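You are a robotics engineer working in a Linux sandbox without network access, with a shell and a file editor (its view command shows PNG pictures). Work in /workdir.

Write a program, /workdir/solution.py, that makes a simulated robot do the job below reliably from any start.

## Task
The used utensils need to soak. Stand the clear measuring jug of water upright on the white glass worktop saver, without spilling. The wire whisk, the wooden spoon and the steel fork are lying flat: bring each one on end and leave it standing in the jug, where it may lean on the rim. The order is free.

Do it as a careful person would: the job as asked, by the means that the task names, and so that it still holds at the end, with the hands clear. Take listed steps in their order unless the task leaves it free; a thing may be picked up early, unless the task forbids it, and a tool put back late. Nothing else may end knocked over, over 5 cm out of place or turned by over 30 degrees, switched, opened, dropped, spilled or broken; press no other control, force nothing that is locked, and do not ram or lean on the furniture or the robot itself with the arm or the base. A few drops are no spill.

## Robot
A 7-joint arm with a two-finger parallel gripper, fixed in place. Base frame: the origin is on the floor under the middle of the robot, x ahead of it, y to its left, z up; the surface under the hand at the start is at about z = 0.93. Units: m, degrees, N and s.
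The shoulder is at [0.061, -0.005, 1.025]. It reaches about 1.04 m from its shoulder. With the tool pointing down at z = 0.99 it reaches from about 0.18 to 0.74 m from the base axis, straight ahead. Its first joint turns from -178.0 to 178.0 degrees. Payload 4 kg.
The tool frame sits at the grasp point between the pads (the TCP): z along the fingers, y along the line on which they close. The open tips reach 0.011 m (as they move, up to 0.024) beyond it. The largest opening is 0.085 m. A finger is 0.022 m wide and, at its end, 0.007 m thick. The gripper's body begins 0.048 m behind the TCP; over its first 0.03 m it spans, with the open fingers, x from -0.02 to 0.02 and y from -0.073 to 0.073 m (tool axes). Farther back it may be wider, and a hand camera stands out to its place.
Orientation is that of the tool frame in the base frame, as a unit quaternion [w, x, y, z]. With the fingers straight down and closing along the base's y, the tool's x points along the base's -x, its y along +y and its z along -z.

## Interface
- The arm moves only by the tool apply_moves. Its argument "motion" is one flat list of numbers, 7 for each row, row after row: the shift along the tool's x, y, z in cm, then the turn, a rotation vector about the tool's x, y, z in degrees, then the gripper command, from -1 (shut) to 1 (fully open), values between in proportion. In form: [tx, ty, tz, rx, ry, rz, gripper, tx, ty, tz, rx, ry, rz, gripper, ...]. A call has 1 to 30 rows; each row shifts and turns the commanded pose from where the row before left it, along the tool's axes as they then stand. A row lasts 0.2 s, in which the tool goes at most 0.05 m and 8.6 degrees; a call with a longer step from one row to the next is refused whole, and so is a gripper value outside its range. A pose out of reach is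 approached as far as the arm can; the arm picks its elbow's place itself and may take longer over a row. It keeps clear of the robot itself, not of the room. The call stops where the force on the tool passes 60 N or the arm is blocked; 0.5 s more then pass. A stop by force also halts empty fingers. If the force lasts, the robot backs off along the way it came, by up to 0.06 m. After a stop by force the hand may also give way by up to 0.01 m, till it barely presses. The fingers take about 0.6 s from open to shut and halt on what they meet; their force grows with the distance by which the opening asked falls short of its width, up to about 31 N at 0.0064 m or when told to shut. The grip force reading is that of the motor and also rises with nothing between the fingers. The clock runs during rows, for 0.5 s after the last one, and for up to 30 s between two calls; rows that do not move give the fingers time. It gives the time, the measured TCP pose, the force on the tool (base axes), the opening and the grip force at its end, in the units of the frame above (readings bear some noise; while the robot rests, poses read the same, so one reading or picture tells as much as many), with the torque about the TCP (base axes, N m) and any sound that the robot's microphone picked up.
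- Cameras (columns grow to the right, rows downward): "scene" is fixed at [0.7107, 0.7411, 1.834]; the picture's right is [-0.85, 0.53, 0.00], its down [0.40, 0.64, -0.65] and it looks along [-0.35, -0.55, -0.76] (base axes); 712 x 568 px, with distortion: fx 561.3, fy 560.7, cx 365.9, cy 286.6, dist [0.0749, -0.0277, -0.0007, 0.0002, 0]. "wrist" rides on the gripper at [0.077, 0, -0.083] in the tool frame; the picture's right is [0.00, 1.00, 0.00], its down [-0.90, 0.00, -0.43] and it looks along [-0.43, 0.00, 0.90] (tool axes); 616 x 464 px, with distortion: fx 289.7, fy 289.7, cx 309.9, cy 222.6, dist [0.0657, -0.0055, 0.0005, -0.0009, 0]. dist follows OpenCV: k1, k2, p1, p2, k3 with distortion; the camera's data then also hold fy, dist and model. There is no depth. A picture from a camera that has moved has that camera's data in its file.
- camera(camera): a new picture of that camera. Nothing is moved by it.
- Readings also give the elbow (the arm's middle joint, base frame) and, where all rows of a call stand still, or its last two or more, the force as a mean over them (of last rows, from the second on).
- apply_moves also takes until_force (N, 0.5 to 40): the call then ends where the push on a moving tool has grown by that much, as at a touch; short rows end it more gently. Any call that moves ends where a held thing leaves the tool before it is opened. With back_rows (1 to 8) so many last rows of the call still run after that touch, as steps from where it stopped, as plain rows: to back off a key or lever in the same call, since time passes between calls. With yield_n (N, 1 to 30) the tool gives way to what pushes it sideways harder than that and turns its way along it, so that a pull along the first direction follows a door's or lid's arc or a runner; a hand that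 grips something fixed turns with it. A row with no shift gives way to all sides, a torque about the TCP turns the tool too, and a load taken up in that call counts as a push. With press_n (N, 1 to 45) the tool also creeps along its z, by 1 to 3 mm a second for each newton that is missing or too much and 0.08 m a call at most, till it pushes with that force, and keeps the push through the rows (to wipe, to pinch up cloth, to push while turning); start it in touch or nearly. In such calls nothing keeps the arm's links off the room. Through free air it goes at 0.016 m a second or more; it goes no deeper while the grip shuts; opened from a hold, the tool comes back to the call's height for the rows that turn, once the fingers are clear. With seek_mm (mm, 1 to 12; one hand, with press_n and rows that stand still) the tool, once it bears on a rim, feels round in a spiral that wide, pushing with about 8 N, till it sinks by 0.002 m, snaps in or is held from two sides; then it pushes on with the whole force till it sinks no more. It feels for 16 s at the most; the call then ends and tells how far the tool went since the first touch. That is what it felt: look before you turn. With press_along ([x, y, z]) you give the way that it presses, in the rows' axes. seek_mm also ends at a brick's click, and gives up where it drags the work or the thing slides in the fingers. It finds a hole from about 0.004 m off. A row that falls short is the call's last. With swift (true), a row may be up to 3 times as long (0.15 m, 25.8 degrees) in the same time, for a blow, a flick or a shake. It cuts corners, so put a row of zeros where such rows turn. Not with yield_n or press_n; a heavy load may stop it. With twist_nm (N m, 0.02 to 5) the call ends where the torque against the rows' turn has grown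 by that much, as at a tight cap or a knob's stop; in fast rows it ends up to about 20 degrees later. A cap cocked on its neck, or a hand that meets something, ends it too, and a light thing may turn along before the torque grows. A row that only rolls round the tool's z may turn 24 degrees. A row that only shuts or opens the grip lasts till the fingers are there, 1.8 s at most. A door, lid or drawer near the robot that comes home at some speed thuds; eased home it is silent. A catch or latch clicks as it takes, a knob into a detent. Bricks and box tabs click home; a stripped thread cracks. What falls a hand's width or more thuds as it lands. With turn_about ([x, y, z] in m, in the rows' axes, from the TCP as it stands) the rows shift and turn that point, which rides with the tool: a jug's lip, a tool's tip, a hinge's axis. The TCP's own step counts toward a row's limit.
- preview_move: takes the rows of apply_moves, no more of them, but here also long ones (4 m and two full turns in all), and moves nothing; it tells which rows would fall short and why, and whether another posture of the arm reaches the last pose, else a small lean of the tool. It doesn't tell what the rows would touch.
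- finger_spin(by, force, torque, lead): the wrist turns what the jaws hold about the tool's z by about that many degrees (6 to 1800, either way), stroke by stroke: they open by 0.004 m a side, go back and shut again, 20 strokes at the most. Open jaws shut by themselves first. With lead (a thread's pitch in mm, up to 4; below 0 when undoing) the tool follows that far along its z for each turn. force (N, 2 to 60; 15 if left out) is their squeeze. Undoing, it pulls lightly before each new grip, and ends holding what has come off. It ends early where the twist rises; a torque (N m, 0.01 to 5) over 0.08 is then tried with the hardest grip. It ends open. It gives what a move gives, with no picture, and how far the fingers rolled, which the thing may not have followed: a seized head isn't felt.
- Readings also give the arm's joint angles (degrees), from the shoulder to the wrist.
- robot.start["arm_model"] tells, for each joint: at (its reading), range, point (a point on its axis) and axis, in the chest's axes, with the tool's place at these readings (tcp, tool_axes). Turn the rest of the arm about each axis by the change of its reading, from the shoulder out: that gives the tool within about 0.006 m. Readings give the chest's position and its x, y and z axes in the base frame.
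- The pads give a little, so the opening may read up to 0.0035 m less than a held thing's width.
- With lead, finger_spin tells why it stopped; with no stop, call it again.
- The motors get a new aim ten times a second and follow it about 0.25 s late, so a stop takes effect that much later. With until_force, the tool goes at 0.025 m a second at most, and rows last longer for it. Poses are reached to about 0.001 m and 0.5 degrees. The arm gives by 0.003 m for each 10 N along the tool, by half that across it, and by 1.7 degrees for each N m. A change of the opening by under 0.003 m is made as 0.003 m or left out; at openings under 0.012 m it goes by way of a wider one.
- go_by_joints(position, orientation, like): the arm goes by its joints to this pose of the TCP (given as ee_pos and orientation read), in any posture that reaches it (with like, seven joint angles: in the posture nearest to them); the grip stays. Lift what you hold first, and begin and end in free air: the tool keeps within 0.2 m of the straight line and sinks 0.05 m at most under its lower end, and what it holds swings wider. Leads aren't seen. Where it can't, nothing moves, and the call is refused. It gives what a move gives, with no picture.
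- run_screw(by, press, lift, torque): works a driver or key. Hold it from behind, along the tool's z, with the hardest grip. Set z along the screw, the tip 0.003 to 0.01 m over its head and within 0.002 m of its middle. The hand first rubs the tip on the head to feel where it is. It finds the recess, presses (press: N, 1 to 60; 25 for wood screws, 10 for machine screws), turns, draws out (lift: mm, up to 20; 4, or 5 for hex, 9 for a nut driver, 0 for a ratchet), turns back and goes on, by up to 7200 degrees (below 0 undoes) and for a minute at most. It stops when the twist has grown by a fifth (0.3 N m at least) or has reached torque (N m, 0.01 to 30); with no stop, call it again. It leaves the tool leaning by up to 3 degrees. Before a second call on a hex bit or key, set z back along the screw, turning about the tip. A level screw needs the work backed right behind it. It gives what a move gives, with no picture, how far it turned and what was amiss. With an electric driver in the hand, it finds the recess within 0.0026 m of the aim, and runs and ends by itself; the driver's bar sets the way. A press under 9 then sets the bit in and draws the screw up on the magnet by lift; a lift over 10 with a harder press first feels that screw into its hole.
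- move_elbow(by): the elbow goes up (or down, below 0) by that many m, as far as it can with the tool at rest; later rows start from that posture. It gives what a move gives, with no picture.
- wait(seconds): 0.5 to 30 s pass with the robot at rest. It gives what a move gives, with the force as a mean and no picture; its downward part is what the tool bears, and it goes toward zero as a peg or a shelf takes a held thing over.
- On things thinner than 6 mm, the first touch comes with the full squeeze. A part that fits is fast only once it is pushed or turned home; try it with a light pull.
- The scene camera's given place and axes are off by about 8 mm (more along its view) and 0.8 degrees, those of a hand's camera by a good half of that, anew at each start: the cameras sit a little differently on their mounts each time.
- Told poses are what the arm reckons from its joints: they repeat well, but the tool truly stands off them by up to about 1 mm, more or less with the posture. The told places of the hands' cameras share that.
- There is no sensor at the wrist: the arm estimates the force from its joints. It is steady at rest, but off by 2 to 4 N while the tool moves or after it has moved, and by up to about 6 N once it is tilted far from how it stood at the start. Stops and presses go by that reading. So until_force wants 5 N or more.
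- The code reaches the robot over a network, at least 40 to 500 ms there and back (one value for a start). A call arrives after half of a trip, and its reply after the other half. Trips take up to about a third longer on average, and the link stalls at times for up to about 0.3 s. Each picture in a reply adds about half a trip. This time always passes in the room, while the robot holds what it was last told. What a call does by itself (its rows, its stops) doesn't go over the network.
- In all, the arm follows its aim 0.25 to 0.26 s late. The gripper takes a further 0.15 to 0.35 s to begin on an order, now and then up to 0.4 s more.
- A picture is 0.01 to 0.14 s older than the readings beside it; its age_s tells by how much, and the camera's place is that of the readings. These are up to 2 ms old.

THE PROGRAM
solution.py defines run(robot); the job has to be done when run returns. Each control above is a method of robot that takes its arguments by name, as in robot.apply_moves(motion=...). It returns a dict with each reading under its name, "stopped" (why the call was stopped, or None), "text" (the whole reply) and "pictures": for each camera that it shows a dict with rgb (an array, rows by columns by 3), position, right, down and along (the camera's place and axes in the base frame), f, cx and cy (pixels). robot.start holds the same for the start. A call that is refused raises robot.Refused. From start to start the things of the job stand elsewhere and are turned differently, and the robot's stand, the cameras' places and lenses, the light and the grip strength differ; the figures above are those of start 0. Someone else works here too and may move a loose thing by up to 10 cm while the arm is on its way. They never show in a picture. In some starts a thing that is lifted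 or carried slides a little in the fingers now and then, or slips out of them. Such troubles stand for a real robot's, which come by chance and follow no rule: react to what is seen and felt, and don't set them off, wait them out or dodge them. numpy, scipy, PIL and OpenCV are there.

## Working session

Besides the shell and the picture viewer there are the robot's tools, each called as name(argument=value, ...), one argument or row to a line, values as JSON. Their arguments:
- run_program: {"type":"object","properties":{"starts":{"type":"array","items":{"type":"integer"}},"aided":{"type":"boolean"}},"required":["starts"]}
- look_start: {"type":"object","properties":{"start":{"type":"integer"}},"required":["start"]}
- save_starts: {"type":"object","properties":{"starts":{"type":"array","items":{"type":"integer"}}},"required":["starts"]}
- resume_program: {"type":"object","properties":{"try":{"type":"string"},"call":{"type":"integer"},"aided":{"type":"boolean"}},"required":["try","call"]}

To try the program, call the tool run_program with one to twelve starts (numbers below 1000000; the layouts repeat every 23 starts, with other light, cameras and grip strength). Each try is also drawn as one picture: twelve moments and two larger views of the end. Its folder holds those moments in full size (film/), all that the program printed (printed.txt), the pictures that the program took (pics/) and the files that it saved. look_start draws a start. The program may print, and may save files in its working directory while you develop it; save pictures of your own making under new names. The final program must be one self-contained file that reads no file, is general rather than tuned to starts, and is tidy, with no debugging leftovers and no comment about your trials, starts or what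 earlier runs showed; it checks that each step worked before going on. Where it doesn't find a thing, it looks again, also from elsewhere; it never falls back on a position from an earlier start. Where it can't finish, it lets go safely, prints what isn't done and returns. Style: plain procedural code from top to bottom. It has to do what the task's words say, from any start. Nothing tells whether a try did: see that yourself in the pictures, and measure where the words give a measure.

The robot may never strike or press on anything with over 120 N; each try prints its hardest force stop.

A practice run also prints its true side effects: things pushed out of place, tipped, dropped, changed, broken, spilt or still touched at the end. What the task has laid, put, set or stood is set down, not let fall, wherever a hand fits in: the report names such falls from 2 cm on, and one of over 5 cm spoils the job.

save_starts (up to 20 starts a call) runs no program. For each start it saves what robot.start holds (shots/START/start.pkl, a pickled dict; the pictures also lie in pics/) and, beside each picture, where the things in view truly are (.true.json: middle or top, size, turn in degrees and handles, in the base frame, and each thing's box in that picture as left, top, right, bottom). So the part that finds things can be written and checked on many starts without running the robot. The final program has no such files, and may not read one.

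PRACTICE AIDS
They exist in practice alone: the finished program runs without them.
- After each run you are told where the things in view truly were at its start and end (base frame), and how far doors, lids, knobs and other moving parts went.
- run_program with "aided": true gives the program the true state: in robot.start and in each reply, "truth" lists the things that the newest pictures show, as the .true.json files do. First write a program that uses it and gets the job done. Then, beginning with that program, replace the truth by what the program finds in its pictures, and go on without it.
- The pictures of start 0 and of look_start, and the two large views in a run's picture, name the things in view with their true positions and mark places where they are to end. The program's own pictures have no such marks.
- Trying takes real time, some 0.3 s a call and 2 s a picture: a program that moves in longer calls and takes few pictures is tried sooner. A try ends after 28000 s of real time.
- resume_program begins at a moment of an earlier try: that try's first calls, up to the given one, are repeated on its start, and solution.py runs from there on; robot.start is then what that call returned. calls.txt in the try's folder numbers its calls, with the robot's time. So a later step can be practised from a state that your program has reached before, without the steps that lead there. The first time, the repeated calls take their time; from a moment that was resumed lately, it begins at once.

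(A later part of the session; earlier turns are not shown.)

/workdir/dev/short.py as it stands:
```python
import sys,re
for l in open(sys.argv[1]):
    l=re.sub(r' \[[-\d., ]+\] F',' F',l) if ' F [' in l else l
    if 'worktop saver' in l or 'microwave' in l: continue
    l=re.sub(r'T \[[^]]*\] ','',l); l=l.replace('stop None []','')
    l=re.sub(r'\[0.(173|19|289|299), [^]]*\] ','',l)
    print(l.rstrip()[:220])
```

```bash
cd /workdir; d=$(ls -d runs/* | tail -1); python3 dev/short.py $d/printed.txt | cut -c1-150 | head -72 | grep -v '^look'
```

```text
survey t 9.4 [0.2493, 0.3279, 1.2785] F [-1.7, 2.7, 0.8] open 0.0851 0.1 q [48.7, -11.3, -7.4, 82.0, -3.6, 77.1, 3.4]
survey t 12.0 [0.4123, 0.1423, 1.2789] F [-2.6, 0.9, 3.3] open 0.0851 0.0 q [32.4, -11.8, 7.5, 82.6, 2.9, 76.6, -2.3]
survey t 15.2 [0.4243, -0.1036, 1.2791] F [-0.4, 1.0, 0.9] open 0.0851 0.0 q [18.3, -13.7, 22.6, 83.0, 11.1, 77.6, -10.2]
survey t 17.8 [0.282, -0.3064, 1.2789] F [2.2, 0.4, 0.6] open 0.0851 0.1 q [3.3, -17.5, 34.7, 83.4, 21.4, 80.2, -18.9]
above t 23.8 [0.4242, -0.0023, 1.1324] F [-1.2, -0.2, 2.1] open 0.0851 0.1 q [15.2, 9.7, 15.1, 80.4, 1.9, 94.2, -42.9]
at t 27.4 [0.4192, -0.0078, 1.0631] F [-0.7, 0.4, 2.2] open 0.0452 0.1 q [14.2, 10.0, 15.0, 92.8, 1.4, 81.5, -42.8]
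shut t 29.4 [0.4195, -0.0075, 1.0633] F [-1.1, -0.4, 1.4] open 0.0053 30.6 q [14.1, 9.8, 15.0, 92.9, 1.3, 81.3, -42.7]
lifted t 31.6 [0.4209, -0.0074, 1.0848] F [-0.6, 0.1, -5.0] open 0.0053 30.3 q [14.3, 9.8, 14.9, 89.0, 1.7, 85.7, -42.5]
over t 38.3 [0.6511, -0.1591, 1.085] F [-2.7, 0.6, -5.9] open 0.0053 30.5 q [-15.5, 39.8, -1.4, 42.0, 1.4, 92.4, 89.2]
down t 41.7 [0.6527, -0.1578, 1.0702] F [-1.5, 1.3, -2.6] open 0.0053 30.0 q [-15.8, 39.8, -1.8, 44.8, 1.2, 89.6, 89.5] stop stopped in row 10: the fo
open t 43.3 [0.6527, -0.1578, 1.0704] F [-0.9, 0.4, 1.1] open 0.0399 0.0 q [-15.8, 39.8, -2.0, 44.8, 1.2, 89.6, 90.0]
goal [ 0.70749159 -0.17220521  0.93      ]
jug [ 0.70924712 -0.17200592  0.937     ] 89.83855235188976
shut t 71.8 [0.4707, 0.2204, 0.9544] F [-2.5, 1.7, 2.5] open 0.0205 32.0 q [-11.8, 50.5, -79.9, 88.8, 50.0, 83.0, 106.2]
LOST t 73.7 [0.4716, 0.2203, 1.0404] F [-1.8, -0.9, 0.7] open 0.0 22.5 q [-11.1, 45.3, -83.5, 78.2, 45.2, 93.7, 111.1] stop stopped in row 3: the held
shut t 95.9 [0.4628, 0.2185, 0.9542] F [0.1, 1.1, 1.8] open 0.0205 31.6 q [-12.3, 49.6, -79.9, 90.4, 49.3, 82.1, 106.6]
in hand whisk centre [-0.0846  0.0004 -0.0023] sag 0.3 tip [-0.2291  0.0004 -0.0046]
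over whisk F[2.5, 1.4, -0.3] | wh c[ -4 5 319] h[ 2 1 400] 94
in F[1.6, 2.3, 3.0] | wh c[ 26 26 138] h[ 62 46 209] 92
bottom F[3.1, 2.1, 3.8] | wh c[ 22 29 133] h[ 61 46 202] 89
open F[4.1, 1.9, 1.4] | wh c[ 30 31 148] h[ 76 54 211] 90
away F[2.9, 3.3, 1.0] | wh c[ 3 51 151] h[ 18 99 214] 128
later F[-0.5, 0.3, 1.9] | wh c[-18 35 125] h[-37 67 197] 116
shut t 144.6 [0.3908, 0.5053, 0.9581] F [-2.6, 1.9, 8.0] open 0.0 24.9 q [35.3, 55.2, -59.4, 55.4, 44.6, 88.2, 79.5]
LOST t 146.2 [0.389, 0.505, 1.0364] F [-2.0, -0.6, -0.2] open 0.0 25.5 q [40.5, 52.5, -58.1, 41.4, 43.2, 100.9, 85.0]
shut t 168.8 [0.3971, 0.5168, 0.9545] F [-0.7, 0.5, 3.3] open 0.0092 31.9 q [37.7, 56.4, -56.9, 51.3, 44.1, 89.2, 94.7]
LOST t 170.5 [0.3952, 0.5158, 1.0389] F [-2.6, 0.0, 1.5] open 0.0 25.9 q [42.3, 53.9, -58.2, 37.2, 44.7, 102.2, 98.9] stop stopped in row 3: the held 
shut t 193.4 [0.3857, 0.506, 0.9545] F [-1.5, 1.3, 2.3] open 0.0092 31.4 q [35.9, 55.5, -59.4, 55.7, 45.0, 88.5, 102.0]
in hand fork centre [-0.0664  0.0002  0.0184] sag 0.0 tip [-0.1614  0.0002  0.0229]
over fork F[2.1, 4.0, 0.6] | wh c[ -7 39 125] h[-19 73 197] 120 | fo c[ 18 -11 271] 90 [1.113, 1.304]
0.163 F[2.1, 3.1, 1.9] | wh c[ -7 39 125] h[-19 73 197] 120 | fo c[ 20 -13 259] 89 [1.101, 1.291]
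0.152 F[1.5, 1.1, 3.6] | wh c[ -7 39 125] h[-19 73 197] 120 | fo c[ 20 -12 246] 89 [1.088, 1.279]
0.140 F[3.5, 2.4, 2.0] | wh c[ -7 39 125] h[-19 73 197] 120 | fo c[ 23 -12 236] 88 [1.078, 1.268]
0.129 F[1.1, 1.8, 2.7] | wh c[ -7 39 125] h[-19 73 197] 120 | fo c[ 24 -15 224] 87 [1.066, 1.256]
0.118 F[0.4, 1.1, 2.4] | wh c[ -7 39 125] h[-19 73 197] 120 | fo c[ 27 -16 213] 87 [1.055, 1.245]
0.106 F[1.9, 2.2, 2.7] | wh c[ -7 39 125] h[-19 73 197] 120 | fo c[ 30 -20 202] 86 [1.044, 1.234]
0.095 F[1.1, 3.3, 2.1] | wh c[ -7 39 125] h[-19 73 197] 120 | fo c[ 34 -20 190] 86 [1.031, 1.222]
0.083 F[0.6, 1.8, 3.5] | wh c[ -7 39 125] h[-19 73 197] 120 | fo c[ 35 -22 178] 85 [1.02, 1.21]
0.072 F[1.9, 3.5, 2.6] | wh c[ -7 39 125] h[-19 73 197] 120 | fo c[ 35 -22 167] 85 [1.009, 1.2]
0.060 F[3.5, 1.6, 1.9] | wh c[ -8 39 125] h[-16 74 197] 122 | fo c[ 35 -22 155] 84 [0.997, 1.187]
0.049 F[2.2, 2.2, 1.6] | wh c[ -9 40 124] h[-12 75 197] 125 | fo c[ 35 -21 142] 84 [0.984, 1.174]
0.037 F[2.3, 1.6, 1.2] | wh c[ -9 40 124] h[-11 76 197] 125 | fo c[ 35 -23 131] 83 [0.972, 1.163]
0.026 F[1.0, 0.8, 5.0] | wh c[-10 41 124] h[-11 78 196] 126 | fo c[ 36 -22 121] 82 [0.963, 1.153]
0.014 F[2.6, 1.1, 15.7] | wh c[-11 43 124] h[-12 80 196] 126 | fo c[ 35 -22 115] 81 [0.957, 1.147]
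bottom F[0.4, 0.2, 27.8] | wh c[-12 45 124] h[-11 84 196] 126 | fo c[ 33 -20 112] 80 [0.955, 1.144]
open F[-1.2, 0.5, 29.4] | wh c[-12 45 126] h[-18 86 196] 128 | fo c[ 39 -16 101] 83 [0.943, 1.134]
away F[6.8, -0.4, 24.0] | wh c[-68 94 139] h[-95 160 178] 157 | fo c[-11 18 123] 113 [0.971, 1.15]
later F[-0.8, -1.3, 2.4]
shut t 249.9 [0.4764, 0.3632, 0.9543] F [-1.2, -0.3, 2.2] open 0.0125 31.7 q [24.2, 41.1, -32.9, 70.1, 21.6, 74.7, -36.4]
in hand wooden spoon centre [-0.0658  0.0001  0.0175] sag 1.5 tip [-2.158e-01  1.000e-04  1.930e-02]
over wooden spoon F[4.4, 0.9, 0.5] | wo c[ -6 25 317] h[ -6 22 377] 89
0.163 F[4.9, 1.6, 2.8] | wo c[ -7 24 306] h[ -7 22 365] 89
0.152 F[4.2, 1.4, 1.3] | wo c[ -7 26 294] h[ -7 25 354] 90
0.140 F[3.4, 0.9, 0.7] | wo c[ -8 26 284] h[ -8 26 343] 91
0.129 F[5.1, 0.0, 1.8] | wo c[ -7 29 272] h[ -7 29 331] 91
0.118 F[3.3, 1.0, 1.9] | wo c[ -9 31 260] h[-10 32 320] 92
0.106 F[4.3, 2.5, 5.7] | wo c[-10 35 251] h[-11 36 311] 92
time: 271.2
ee_pos: [0.6894, -0.116, 1.2592]
orientation: [0.427, 0.55, -0.415, 0.585]
contact_force: [4.4, 2.9, 20.8]
torque: [0.05, -0.22, -0.51]
opening: 0.0119
grasp_force: 31.4
joint angles: [20.3, 40.2, 3.8, 68.7, 90.2, 90.6, -109.7]
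elbow: [0.317, 0.0892, 1.3461]
```

```bash
cd /workdir && ls && cat dev/base.py && cat dev/e2.py
```

```text
dev
pics
runs
shots
solution.py
start0
import numpy as np
import cv2
from scipy.spatial.transform import Rotation as Rot

UP = np.array([0.0, 0.0, 1.0])
S = {}

def unit(v):
    v = np.asarray(v, float)
    return v / np.linalg.norm(v)

def heading(a):
    return np.array([np.cos(a), np.sin(a), 0.0])

def turn(axis, deg):
    return Rot.from_rotvec(unit(axis) * np.radians(deg)).as_matrix()

def axes(x, z):
    z = unit(z)
    x = unit(x - z * np.dot(x, z))
    return np.column_stack([x, np.cross(z, x), z])

def pose_of(r):
    w, x, y, z = r["orientation"]
    return np.array(r["ee_pos"], float), Rot.from_quat([x, y, z, w]).as_matrix()

def quat(R):
    x, y, z, w = Rot.from_matrix(R).as_quat()
    return [float(w), float(x), float(y), float(z)]

def fk(q, full=False):
    m = S["arm"]
    R, t = np.eye(3), np.zeros(3)
    pts, dirs = [], []
    for i in range(7):
        p, a = np.array(m["point"][i]), unit(m["axis"][i])
        pts.append(R @ p + t); dirs.append(R @ a)
        Q = turn(a, q[i] - m["at"][i])
        R, t = R @ Q, R @ (p - Q @ p) + t
    tcp = R @ np.array(m["tcp"]) + t + S["chest"]
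    T = R @ np.array(m["tool_axes"]).T
    if full:
        return tcp, T, np.array(pts) + S["chest"], np.array(dirs)
    return tcp, T

def setup(robot):
    S["robot"] = robot
    S["arm"] = robot.start["arm_model"]
    S["chest"] = np.array(robot.start["chest position"])
    S["last"] = robot.start
    S["grip"] = 1.0

def note(r):
    S["last"] = r
    return r

def rows_for(p0, R0, way, grip):
    rows = []
    for p, R in way:
        rows.append(list(R0.T @ (p - p0) * 100) + list(np.degrees(Rot.from_matrix(R0.T @ R).as_rotvec())) + [grip])
        p0, R0 = p, R
    return rows

def line(p0, R0, p1, R1, step, deg):
    rv = Rot.from_matrix(R0.T @ R1).as_rotvec()
    n = int(max(1, np.ceil(max(np.linalg.norm(p1 - p0) / step, np.degrees(np.linalg.norm(rv)) / deg))))
    return [(p0 + (p1 - p0) * s, R0 @ Rot.from_rotvec(rv * s).as_matrix()) for s in np.arange(1, n + 1) / n]

def move(p, R=None, step=0.04, deg=8.0, **kw):
    p0, R0 = pose_of(S["last"])
    rows = rows_for(p0, R0, line(p0, R0, np.array(p, float), R0 if R is None else R, step, deg), S["grip"])
    for i in range(0, len(rows), 30):
        r = note(S["robot"].apply_moves(motion=[float(v) for row in rows[i:i + 30] for v in row], **kw))
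        if r["stopped"]:
            break
    return r

def fingers(width):
    S["grip"] = float(np.clip(width / 0.085 * 2 - 1, -1, 1))
    return note(S["robot"].apply_moves(motion=[0, 0, 0, 0, 0, 0, S["grip"]] * 2))

def brief(tag, r=None):
    r = r or S["last"]
    print(tag, "t", r["time"], r["ee_pos"], r["orientation"], "F", r["contact_force"], "T", r["torque"], "open", r["opening"], r["grasp_force"], "q", r["joint angles"], "stop", r["stopped"], list(r.get("pictures", {})))

TOP = 0.93
def truth():
    out = {}
    for c in ("scene",):
        r = S["robot"].camera(camera=c)
        for t in r["truth"]: out[t["name"]] = t
    return out

def show(tag, names=None):
    T = truth()
    for n, t in T.items():
        if "size" in t and (names is None or n in names):
            print("   ", tag, n, t["centre"], t["size"], "yaw", t["yaw"], "tilt", t["tilt"], t["foot_top_z"], t.get("handles"))
    return T

def wrap(a):
    return (a + np.pi) % (2 * np.pi) - np.pi

def azim(p):
    return np.arctan2(p[1], p[0] - 0.06)

def follow(way, **kw):
    p0, R0 = pose_of(S["last"])
    rows = rows_for(p0, R0, way, S["grip"])
    for i in range(0, len(rows), 30):
        r = note(S["robot"].apply_moves(motion=[float(v) for row in rows[i:i + 30] for v in row], **kw))
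        if r["stopped"]:
            break
    if not r["stopped"] and np.linalg.norm(pose_of(r)[0] - way[-1][0]) > 0.01:
        print(r["text"]); raise RuntimeError("short")
    return r

def swing(p1, R1, step=0.04, deg=8.0, **kw):
    # polar path; yaw relative to the azimuth never passes 180
    p0, R0 = pose_of(S["last"])
    p1 = np.array(p1, float)
    a0, a1 = azim(p0), azim(p1)
    def split(R, a):
        # R = tilt * yaw * down
        z = R[:, 2]
        ax = np.cross(-UP, z)
        ang = np.arctan2(np.linalg.norm(ax), -z[2])
        tv = unit(ax) * ang if ang > 1e-6 else np.zeros(3)
        x = Rot.from_rotvec(-tv).apply(R[:, 0])
        return Rot.from_rotvec(-a * UP).apply(tv), wrap(np.arctan2(x[1], x[0]) - a)
    t0, y0 = split(R0, a0); t1, y1 = split(R1, a1)
    if abs(y0) > 2.5:
        j7 = np.radians(S["last"]["joint angles"][6])
        if y0 * j7 < 0: y0 -= np.sign(y0) * 2 * np.pi
    sh = np.array([0.06, 0, 0])
    r0, r1 = np.hypot(*(p0 - sh)[:2]), np.hypot(*(p1 - sh)[:2])
    def at(s):
        a = a0 + (a1 - a0) * s
        p = sh + heading(a) * (r0 + (r1 - r0) * s) + UP * (p0[2] + (p1[2] - p0[2]) * s)
        R = Rot.from_rotvec(a * UP).as_matrix() @ Rot.from_rotvec(t0 + (t1 - t0) * s).as_matrix() @ axes(heading(y0 + (y1 - y0) * s), -UP)
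        return p, R
    fine = [at(s) for s in np.linspace(0, 1, 21)]
    need = max(max(np.linalg.norm(b[0] - a[0]) / step, np.degrees(Rot.from_matrix(a[1].T @ b[1]).magnitude()) / deg) for a, b in zip(fine, fine[1:]))
    n = int(np.ceil(need * 20)) or 1
    return follow([at(s) for s in np.arange(1, n + 1) / n], **kw)

def do_jug(T):
    t = T["measuring jug"]
    hy = np.radians(t["yaw"])
    c = np.array(t["centre"]) - 0.0145 * heading(hy); c[2] = TOP
    az = azim(c)
    phi = min((hy + np.pi / 2, hy - np.pi / 2), key=lambda a: abs(wrap(a - az - np.pi)))
    rad = heading(phi)
    z = -UP * np.cos(0.1) - rad * np.sin(0.1)
    x = np.cross(UP, rad)
    if x @ heading(az) < 0: x = -x
    R = axes(x, z)
    g = c + rad * 0.0575 + UP * 0.145 + z * 0.012
    fingers(0.045)
    swing(g - z * 0.06, R); brief("above")
    S["robot"].camera(camera="wrist")
    move(g, R, step=0.015); brief("at")
    fingers(0); brief("shut")
    S["robot"].camera(camera="wrist")
    move(g + UP * 0.025, R, step=0.005); brief("lifted"); note(S["robot"].wait(seconds=0.5)); brief("w")
    S["robot"].camera(camera="wrist")
    show("lifted", ["measuring jug"])
    goal = np.array(T["glass worktop saver"]["centre"]); goal[2] = TOP
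    e = heading(azim(goal))
    goal -= e * max(0, np.hypot(goal[0] - 0.06, goal[1]) - 0.69)
    Q = Rot.from_rotvec(UP * wrap(azim(goal) + np.pi - phi)).as_matrix()
    g2, R2 = goal + Q @ (g - c), Q @ R
    swing(g2 + UP * 0.025, R2, step=0.015, deg=4); brief("over")
    show("over", ["measuring jug"])
    move(g2 + UP * 0.003, R2, step=0.002, until_force=7); brief("down")
    fingers(0.04); brief("open")
    move(g2 - R2[:, 2] * 0.06 + UP * 0.007 - e * 0.0, R2, step=0.015); brief("out")
    move(g2 - R2[:, 2] * 0.06 + UP * 0.04 - e * 0.15, R2); brief("out")
    show("placed", ["measuring jug"])
    return goal + UP * 0.007



SPEC = {"fork": (-0.067, [-0.162, 0, 0.0235], 0), "wooden spoon": (-0.065, [-0.215, 0, 0.014], 0), "whisk": (-0.085, [-0.229, 0, -0.006], 4)}
ALL = ["whisk", "fork", "wooden spoon"]
def state(tag, jug):
    T = {t["name"]: t for t in S["last"]["truth"]}
    out = "%s F%s" % (tag, S["last"]["contact_force"])
    for n in ALL:
        if n not in T: continue
        t = T[n]; c = np.array(t["centre"]) - jug
        if np.hypot(*c[:2]) > 0.2: continue
        if n == "fork":
            out += " | fo c%s %s %s" % ((c * 1000).round().astype(int), t["tilt"], t["foot_top_z"]); continue
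        h = np.array(t["handles"][0]) - jug
        out += " | %s c%s h%s %s" % (n[:2], (c * 1000).round().astype(int), (h * 1000).round().astype(int), t["tilt"])
    print(" ".join(out.split()))


SH = np.array([0.06, 0, 0])
def things():
    return {t["name"]: t for t in S["last"]["truth"]}

def look_pose(cam, along, xdir):
    R = axes(xdir, along) @ turn([0, 1, 0], 25.5)
    return np.array(cam) - R @ np.array([0.077, 0, -0.083]), R

def survey():
    fingers(0.085)
    for k, a in enumerate((60, 22, -16, -54)):
        h = heading(np.radians(a))
        p, R = look_pose(SH + h * 0.40 + UP * 1.39, -UP + 0.12 * h, h)
        if k == 0:
            note(S["robot"].go_by_joints(position=[float(v) for v in p], orientation=quat(R), like=[a, -10, 0, 70, 0, 90, 0]))
        else:
            swing(p, R)
        brief("survey"); S["robot"].camera(camera="wrist")

def in_hand(name):
    t = things()[name]; p, R = pose_of(S["last"])
    c = R.T @ (np.array(t["centre"]) - p)
    if name == "fork":
        th = np.radians(t["tilt"] - 90); off = np.array([-0.095, 0, 0.0045])
    else:
        d = c - R.T @ (np.array(t["handles"][0]) - p)
        th = np.arctan2(d[2], -d[0]) - (np.arctan2(-0.013, 0.08) if name == "whisk" else np.arctan2(-0.002, 0.06))
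        off = np.array([-0.1445, 0, -0.003]) if name == "whisk" else np.array([-0.15, 0, -0.002])
    tip = c + turn([0, 1, 0], np.degrees(th)) @ off
    print("in hand", name, "centre", c.round(4), "sag", round(np.degrees(th), 1), "tip", tip.round(4))
    return tip, np.degrees(th)

def do_tool(name, jug, head, lean_dir, path, lean, fine=False):
    S["robot"].camera(camera="scene"); note(S["robot"].wait(seconds=0.5))
    t = things()[name]
    u = heading(np.radians(t["yaw"]))
    at, tip_t, slope = SPEC[name]
    g = np.array(t["centre"]) + u * at; g[2] = TOP + 0.0238
    R = axes(-u, -UP)
    fingers(0.085)
    swing([g[0], g[1], 1.09], R); S["robot"].camera(camera="wrist")
    S["grip"] = 0.0
    move(g + UP * 0.006, R, step=0.02); S["robot"].camera(camera="wrist")
    move(g, R, step=0.002)
    fingers(0); brief("shut"); S["robot"].camera(camera="wrist")
    L = -tip_t[0]
    a = azim(jug) + 0.55
    hs = heading(a - np.radians(60))
    for k, (p, R) in enumerate((([g[0], g[1], 1.04], R), (SH + heading(a) * 0.50 + UP * 1.06, axes(hs, -UP)), (SH + heading(a) * 0.50 + UP * (1.11 + L), axes(UP, hs)))):
        r = swing(p, R, step=0.03)
        if r["opening"] < 0.004:
            brief("LOST"); swing(SH + heading(a) * 0.46 + UP * 1.15, axes(hs, -UP)); return False
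    S["robot"].camera(camera="wrist"); S["robot"].camera(camera="scene"); note(S["robot"].wait(seconds=0.5))
    tip_t, sag = in_hand(name)
    e = heading(azim(jug) + np.radians(head))
    d = heading(azim(jug) + np.radians(lean_dir))
    R0 = axes(UP, e) @ turn([0, 1, 0], slope - sag)
    zs, rs = zip(*path)
    swing(jug + d * rs[0] + UP * zs[0] - R0 @ tip_t - e * 0.08, R0)
    move(jug + d * rs[0] + UP * zs[0] - R0 @ tip_t, R0); state("over " + name, jug)
    way = []
    for s in np.linspace(0, 1, 15)[1:]:
        z = zs[0] + (zs[-1] + 0.008 - zs[0]) * s
        R1 = turn(np.cross(UP, d), lean * s) @ R0
        way.append((jug + d * np.interp(z, zs[::-1], rs[::-1]) + UP * z - R1 @ tip_t, R1))
        if fine:
            follow(way[-1:]); state("%.3f" % z, jug)
    if not fine: follow(way); state("in", jug)
    move(way[-1][0] - UP * 0.008, R1, step=0.002)
    state("bottom", jug)
    p, R = pose_of(S["last"])
    fingers(0.04); state("open", jug)
    move(p - R[:, 2] * 0.07, R, step=0.015); state("away", jug)
    move(p - R[:, 2] * 0.07 + UP * 0.05 - e * 0.06, R)
    look_jug(jug)
    swing(SH + heading(a) * 0.46 + UP * 1.15, axes(hs, -UP))
    state("later", jug)
    return True

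def look_jug(jug):
    S["grip"] = 1.0
    for da in (-0.2, -1.0):
        h = heading(azim(jug) + da)
        p, R = look_pose(jug - h * 0.27 + UP * 0.34, h - UP * 0.85, UP)
        swing(p, R); brief("look"); S["robot"].camera(camera="wrist")

def do_jug():
    t = things()["measuring jug"]
    hy = np.radians(t["yaw"])
    c = np.array(t["centre"]) - 0.0145 * heading(hy); c[2] = TOP
    az = azim(c)
    p, R = look_pose(c + UP * 0.36 - heading(az) * 0.03, -UP, heading(az)); swing(p, R); S["robot"].camera(camera="wrist")
    phi = hy + np.pi / 2
    rad = heading(phi)
    z = -UP * np.cos(0.1) - rad * np.sin(0.1)
    x = np.cross(UP, rad)
    if x @ heading(az) < 0: x = -x
    R = axes(x, z)
    g = c + rad * 0.0575 + UP * 0.145 + z * 0.012
    swing(g - z * 0.07, R); brief("above")
    S["robot"].camera(camera="wrist")
    fingers(0.045)
    move(g, R, step=0.015); brief("at")
    fingers(0); brief("shut"); S["robot"].camera(camera="wrist")
    move(g + UP * 0.022, R, step=0.005); brief("lifted")
    goal = np.array(things()["glass worktop saver"]["centre"]); goal[2] = TOP
    e = heading(azim(goal))
    goal -= e * max(0, np.hypot(goal[0] - 0.06, goal[1]) - 0.67)
    Q = Rot.from_rotvec(UP * wrap(azim(goal) + np.pi - phi)).as_matrix()
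    g2, R2 = goal + Q @ (g - c), Q @ R
    swing(g2 + UP * 0.022, R2, step=0.015, deg=4); brief("over"); S["robot"].camera(camera="wrist")
    move(g2 + UP * 0.003, R2, step=0.002, until_force=7); brief("down")
    fingers(0.04); brief("open")
    move(g2 - R2[:, 2] * 0.06 + UP * 0.007, R2, step=0.015)
    move(g2 - R2[:, 2] * 0.06 + UP * 0.04 - e * 0.15, R2)
    look_jug(goal)
    print("goal", goal)

def run(robot):
    setup(robot)
    survey()
    do_jug()
    t = things()["measuring jug"]
    jug = np.array(t["centre"]) - 0.0145 * heading(np.radians(t["yaw"])); jug[2] = 0.937
    print("jug", jug, t["yaw"] - np.degrees(azim(jug)))
    for job in (("whisk", -25, 52, [(0.175, 0.0), (0.008, -0.034)], 29, False),
                ("fork", -20, -18, [(0.175, 0.025), (0.13, 0.028), (0.09, 0.038), (0.006, 0.032)], 8, True),
                ("wooden spoon", -58, 122, [(0.175, 0.025), (0.12, 0.028), (0.08, 0.036), (0.006, 0.031)], 7, True)):
        for k in range(3):
            if do_tool(job[0], jug, *job[1:]): break
    note(robot.wait(seconds=10))
    state("end", jug)
```

View /workdir/runs/010_start12/film.png

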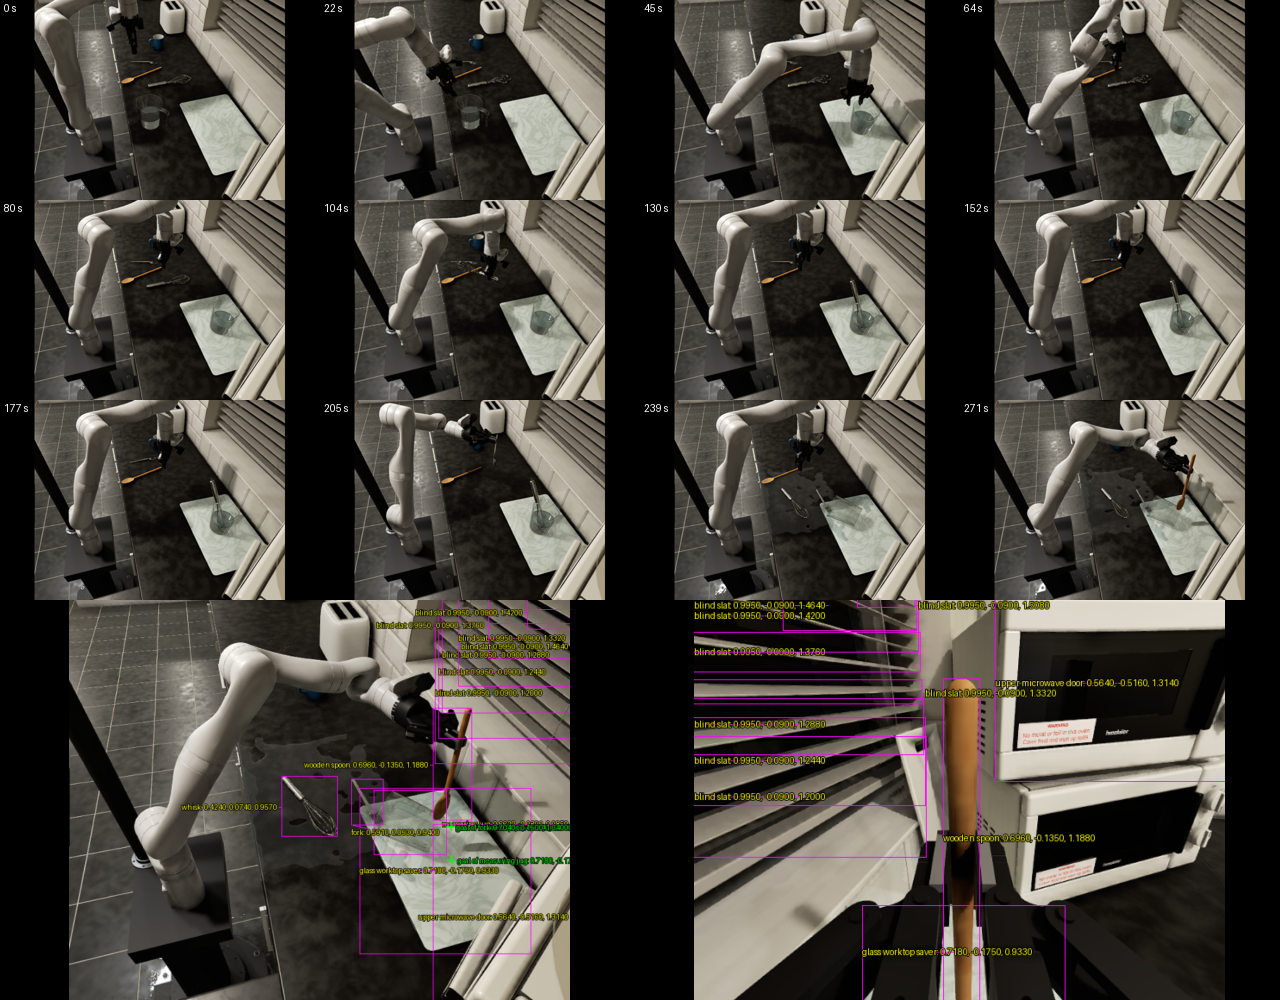

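```bash
cd /workdir && cat dev/short.py; cut -c1-260 runs/010_start12/printed.txt | head -120; ls runs; ls runs/010_start12/pics | wc -l
```

```text
import sys,re
for l in open(sys.argv[1]):
    l=re.sub(r' \[[-\d., ]+\] F',' F',l) if ' F [' in l else l
    if 'worktop saver' in l or 'microwave' in l: continue
    l=re.sub(r'T \[[^]]*\] ','',l); l=l.replace('stop None []','')
    l=re.sub(r'\[0.(173|19|289|299), [^]]*\] ','',l)
    print(l.rstrip()[:220])
survey t 9.4 [0.2493, 0.3279, 1.2785] [-0.139, 0.833, 0.48, 0.239] F [-1.7, 2.7, 0.8] T [-0.56, -0.06, -0.2] open 0.0851 0.1 q [48.7, -11.3, -7.4, 82.0, -3.6, 77.1, 3.4] stop None []
survey t 12.0 [0.4123, 0.1423, 1.2789] [-0.055, 0.942, 0.185, 0.274] F [-2.6, 0.9, 3.3] T [-0.22, 0.01, -0.23] open 0.0851 0.0 q [32.4, -11.8, 7.5, 82.6, 2.9, 76.6, -2.3] stop None []
survey t 15.2 [0.4243, -0.1036, 1.2791] [0.037, 0.951, -0.135, 0.277] F [-0.4, 1.0, 0.9] T [-0.07, -0.04, -0.11] open 0.0851 0.0 q [18.3, -13.7, 22.6, 83.0, 11.1, 77.6, -10.2] stop None []
survey t 17.8 [0.282, -0.3064, 1.2789] [0.128, 0.856, -0.436, 0.249] F [2.2, 0.4, 0.6] T [0.03, 0.22, -0.2] open 0.0851 0.1 q [3.3, -17.5, 34.7, 83.4, 21.4, 80.2, -18.9] stop None []
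above t 23.8 [0.4242, -0.0023, 1.1324] [0.049, 0.929, -0.365, -0.018] F [-1.2, -0.2, 2.1] T [0.04, -0.14, 0.05] open 0.0851 0.1 q [15.2, 9.7, 15.1, 80.4, 1.9, 94.2, -42.9] stop None []
at t 27.4 [0.4192, -0.0078, 1.0631] [0.045, 0.928, -0.368, -0.02] F [-0.7, 0.4, 2.2] T [-0.05, -0.03, 0.05] open 0.0452 0.1 q [14.2, 10.0, 15.0, 92.8, 1.4, 81.5, -42.8] stop None []
shut t 29.4 [0.4195, -0.0075, 1.0633] [0.043, 0.929, -0.368, -0.018] F [-1.1, -0.4, 1.4] T [0.02, -0.11, -0.06] open 0.0053 30.6 q [14.1, 9.8, 15.0, 92.9, 1.3, 81.3, -42.7] stop None []
lifted t 31.6 [0.4209, -0.0074, 1.0848] [0.047, 0.93, -0.363, -0.02] F [-0.6, 0.1, -5.0] T [0.25, -0.35, -0.1] open 0.0053 30.3 q [14.3, 9.8, 14.9, 89.0, 1.7, 85.7, -42.5] stop None []
over t 38.3 [0.6511, -0.1591, 1.085] [0.042, 0.794, 0.605, 0.028] F [-2.7, 0.6, -5.9] T [-0.03, 0.05, -0.04] open 0.0053 30.5 q [-15.5, 39.8, -1.4, 42.0, 1.4, 92.4, 89.2] stop None []
down t 41.7 [0.6527, -0.1578, 1.0702] [0.041, 0.792, 0.609, 0.031] F [-1.5, 1.3, -2.6] T [-0.17, 0.16, 0.04] open 0.0053 30.0 q [-15.8, 39.8, -1.8, 44.8, 1.2, 89.6, 89.5] stop stopped in row 10: the force on the tool changed by as much as was asked; the comman
open t 43.3 [0.6527, -0.1578, 1.0704] [0.04, 0.789, 0.612, 0.032] F [-0.9, 0.4, 1.1] T [-0.01, -0.06, -0.02] open 0.0399 0.0 q [-15.8, 39.8, -2.0, 44.8, 1.2, 89.6, 90.0] stop None []
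look t 51.5 [0.5208, -0.0801, 1.1748] [0.139, 0.775, -0.182, 0.589] F [0.2, 1.6, 1.6] T [0.07, 0.09, -0.19] open 0.0851 0.1 q [-25.0, -8.1, -34.4, 132.3, 110.8, 35.1, -130.8] stop None []
look t 54.3 [0.6429, 0.0275, 1.1744] [0.359, 0.639, -0.47, 0.491] F [4.9, 0.4, 0.1] T [0.0, 0.01, -0.67] open 0.0851 0.0 q [22.6, 43.7, -20.6, 62.8, 82.9, 108.5, -111.1] stop None []
goal [ 0.70749159 -0.17220521  0.93      ]
jug [ 0.70924712 -0.17200592  0.937     ] 89.83855235188976
shut t 71.8 [0.4707, 0.2204, 0.9544] [0.001, 0.026, 1.0, 0.0] F [-2.5, 1.7, 2.5] T [-0.21, -0.25, 0.07] open 0.0205 32.0 q [-11.8, 50.5, -79.9, 88.8, 50.0, 83.0, 106.2] stop None []
LOST t 73.7 [0.4716, 0.2203, 1.0404] [0.001, 0.027, 1.0, 0.0] F [-1.8, -0.9, 0.7] T [0.15, -0.17, -0.11] open 0.0 22.5 q [-11.1, 45.3, -83.5, 78.2, 45.2, 93.7, 111.1] stop stopped in row 3: the held thing left the tool; the commanded pose is now the measured o
shut t 95.9 [0.4628, 0.2185, 0.9542] [0.002, 0.018, 1.0, -0.001] F [0.1, 1.1, 1.8] T [-0.08, 0.06, 0.07] open 0.0205 31.6 q [-12.3, 49.6, -79.9, 90.4, 49.3, 82.1, 106.6] stop None []
in hand whisk centre [-0.0846  0.0004 -0.0023] sag 0.3 tip [-0.2291  0.0004 -0.0046]
over whisk F[2.5, 1.4, -0.3] | wh c[ -4 5 319] h[ 2 1 400] 94
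in F[1.6, 2.3, 3.0] | wh c[ 26 26 138] h[ 62 46 209] 92
bottom F[3.1, 2.1, 3.8] | wh c[ 22 29 133] h[ 61 46 202] 89
open F[4.1, 1.9, 1.4] | wh c[ 30 31 148] h[ 76 54 211] 90
away F[2.9, 3.3, 1.0] | wh c[ 3 51 151] h[ 18 99 214] 128
look t 124.2 [0.5216, -0.0789, 1.1799] [0.137, 0.771, -0.181, 0.595] F [-0.5, 1.3, 2.0] T [0.2, 0.13, -0.07] open 0.0851 0.1 q [12.9, -7.4, -2.0, 133.1, 109.0, 42.1, -127.8] stop None []
look t 126.8 [0.6452, 0.0271, 1.181] [0.359, 0.642, -0.467, 0.491] F [3.1, 0.2, 0.2] T [-0.05, -0.01, -0.47] open 0.0851 0.1 q [31.1, 41.7, -2.1, 62.4, 72.7, 100.6, -107.8] stop None []
later F[-0.5, 0.3, 1.9] | wh c[-18 35 125] h[-37 67 197] 116
shut t 144.6 [0.3908, 0.5053, 0.9581] [-0.003, 0.175, 0.985, 0.006] F [-2.6, 1.9, 8.0] T [-0.11, -0.26, -0.1] open 0.0 24.9 q [35.3, 55.2, -59.4, 55.4, 44.6, 88.2, 79.5] stop None []
LOST t 146.2 [0.389, 0.505, 1.0364] [-0.001, 0.171, 0.985, -0.005] F [-2.0, -0.6, -0.2] T [0.1, -0.29, -0.05] open 0.0 25.5 q [40.5, 52.5, -58.1, 41.4, 43.2, 100.9, 85.0] stop None []
shut t 168.8 [0.3971, 0.5168, 0.9545] [-0.001, 0.059, 0.998, 0.003] F [-0.7, 0.5, 3.3] T [-0.01, 0.06, -0.01] open 0.0092 31.9 q [37.7, 56.4, -56.9, 51.3, 44.1, 89.2, 94.7] stop None []
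LOST t 170.5 [0.3952, 0.5158, 1.0389] [0.002, 0.062, 0.998, 0.0] F [-2.6, 0.0, 1.5] T [0.17, -0.31, -0.1] open 0.0 25.9 q [42.3, 53.9, -58.2, 37.2, 44.7, 102.2, 98.9] stop stopped in row 3: the held thing left the tool; the commanded pose is now the measured o
shut t 193.4 [0.3857, 0.506, 0.9545] [-0.002, -0.028, 1.0, 0.0] F [-1.5, 1.3, 2.3] T [-0.12, -0.16, 0.01] open 0.0092 31.4 q [35.9, 55.5, -59.4, 55.7, 45.0, 88.5, 102.0] stop None []
in hand fork centre [-0.0664  0.0002  0.0184] sag 0.0 tip [-0.1614  0.0002  0.0229]
over fork F[2.1, 4.0, 0.6] | wh c[ -7 39 125] h[-19 73 197] 120 | fo c[ 18 -11 271] 90 [1.113, 1.304]
0.163 F[2.1, 3.1, 1.9] | wh c[ -7 39 125] h[-19 73 197] 120 | fo c[ 20 -13 259] 89 [1.101, 1.291]
0.152 F[1.5, 1.1, 3.6] | wh c[ -7 39 125] h[-19 73 197] 120 | fo c[ 20 -12 246] 89 [1.088, 1.279]
0.140 F[3.5, 2.4, 2.0] | wh c[ -7 39 125] h[-19 73 197] 120 | fo c[ 23 -12 236] 88 [1.078, 1.268]
0.129 F[1.1, 1.8, 2.7] | wh c[ -7 39 125] h[-19 73 197] 120 | fo c[ 24 -15 224] 87 [1.066, 1.256]
0.118 F[0.4, 1.1, 2.4] | wh c[ -7 39 125] h[-19 73 197] 120 | fo c[ 27 -16 213] 87 [1.055, 1.245]
0.106 F[1.9, 2.2, 2.7] | wh c[ -7 39 125] h[-19 73 197] 120 | fo c[ 30 -20 202] 86 [1.044, 1.234]
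0.095 F[1.1, 3.3, 2.1] | wh c[ -7 39 125] h[-19 73 197] 120 | fo c[ 34 -20 190] 86 [1.031, 1.222]
0.083 F[0.6, 1.8, 3.5] | wh c[ -7 39 125] h[-19 73 197] 120 | fo c[ 35 -22 178] 85 [1.02, 1.21]
0.072 F[1.9, 3.5, 2.6] | wh c[ -7 39 125] h[-19 73 197] 120 | fo c[ 35 -22 167] 85 [1.009, 1.2]
0.060 F[3.5, 1.6, 1.9] | wh c[ -8 39 125] h[-16 74 197] 122 | fo c[ 35 -22 155] 84 [0.997, 1.187]
0.049 F[2.2, 2.2, 1.6] | wh c[ -9 40 124] h[-12 75 197] 125 | fo c[ 35 -21 142] 84 [0.984, 1.174]
0.037 F[2.3, 1.6, 1.2] | wh c[ -9 40 124] h[-11 76 197] 125 | fo c[ 35 -23 131] 83 [0.972, 1.163]
0.026 F[1.0, 0.8, 5.0] | wh c[-10 41 124] h[-11 78 196] 126 | fo c[ 36 -22 121] 82 [0.963, 1.153]
0.014 F[2.6, 1.1, 15.7] | wh c[-11 43 124] h[-12 80 196] 126 | fo c[ 35 -22 115] 81 [0.957, 1.147]
bottom F[0.4, 0.2, 27.8] | wh c[-12 45 124] h[-11 84 196] 126 | fo c[ 33 -20 112] 80 [0.955, 1.144]
open F[-1.2, 0.5, 29.4] | wh c[-12 45 126] h[-18 86 196] 128 | fo c[ 39 -16 101] 83 [0.943, 1.134]
away F[6.8, -0.4, 24.0] | wh c[-68 94 139] h[-95 160 178] 157 | fo c[-11 18 123] 113 [0.971, 1.15]
look t 232.8 [0.522, -0.08, 1.1826] [0.14, 0.773, -0.18, 0.593] F [2.2, 0.0, 1.8] T [0.06, 0.11, -0.08] open 0.0851 0.0 q [15.7, -7.8, 0.6, 132.4, 107.1, 42.2, -125.3] stop None []
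look t 235.4 [0.6445, 0.0264, 1.1817] [0.357, 0.64, -0.47, 0.492] F [3.2, -0.4, 2.3] T [0.19, 0.11, -0.37] open 0.0851 0.1 q [33.2, 41.4, 2.4, 62.8, 70.2, 98.7, -107.6] stop None []
later F[-0.8, -1.3, 2.4]
shut t 249.9 [0.4764, 0.3632, 0.9543] [-0.001, 0.985, 0.172, 0.0] F [-1.2, -0.3, 2.2] T [0.05, -0.24, -0.01] open 0.0125 31.7 q [24.2, 41.1, -32.9, 70.1, 21.6, 74.7, -36.4] stop None []
in hand wooden spoon centre [-0.0658  0.0001  0.0175] sag 1.5 tip [-2.158e-01  1.000e-04  1.930e-02]
over wooden spoon F[4.4, 0.9, 0.5] | wo c[ -6 25 317] h[ -6 22 377] 89
0.163 F[4.9, 1.6, 2.8] | wo c[ -7 24 306] h[ -7 22 365] 89
0.152 F[4.2, 1.4, 1.3] | wo c[ -7 26 294] h[ -7 25 354] 90
0.140 F[3.4, 0.9, 0.7] | wo c[ -8 26 284] h[ -8 26 343] 91
0.129 F[5.1, 0.0, 1.8] | wo c[ -7 29 272] h[ -7 29 331] 91
0.118 F[3.3, 1.0, 1.9] | wo c[ -9 31 260] h[-10 32 320] 92
0.106 F[4.3, 2.5, 5.7] | wo c[-10 35 251] h[-11 36 311] 92
time: 271.2
ee_pos: [0.6894, -0.116, 1.2592]
orientation: [0.427, 0.55, -0.415, 0.585]
contact_force: [4.4, 2.9, 20.8]
torque: [0.05, -0.22, -0.51]
opening: 0.0119
grasp_force: 31.4
joint angles: [20.3, 40.2, 3.8, 68.7, 90.2, 90.6, -109.7]
elbow: [0.317, 0.0892, 1.3461]
joints allow a turn about the tool's z of: [60.0, -280.0]
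chest position: [-0.0003, -0.0002, 1.0248]
chest axes: [[1.0, 0.0, 0.0004], [0.0, 1.0, -0.0001], [-0.0004, 0.0001, 1.0]]
Traceback (most recent call last):
  File "solution.py", line 329, in run
    if do_tool(job[0], jug, *job[1:]): break
       ~~~~~~~^^^^^^^^^^^^^^^^^^^^^^^
  File "solution.py", line 266, in do_tool
    follow(way[-1:]); state("%.3f" % z, jug)
    ~~~~~~^^^^^^^^^^
  File "solution.py", line 115, in follow
    print(r["text"]); raise RuntimeError("short")
                      ^^^^^^^^^^^^^^^^^^^^^^^^^^^
RuntimeError: short
003_start4
004_start4
005_start4
006_start4
007_start4
008_start4
009_start4
010_start12
92
```

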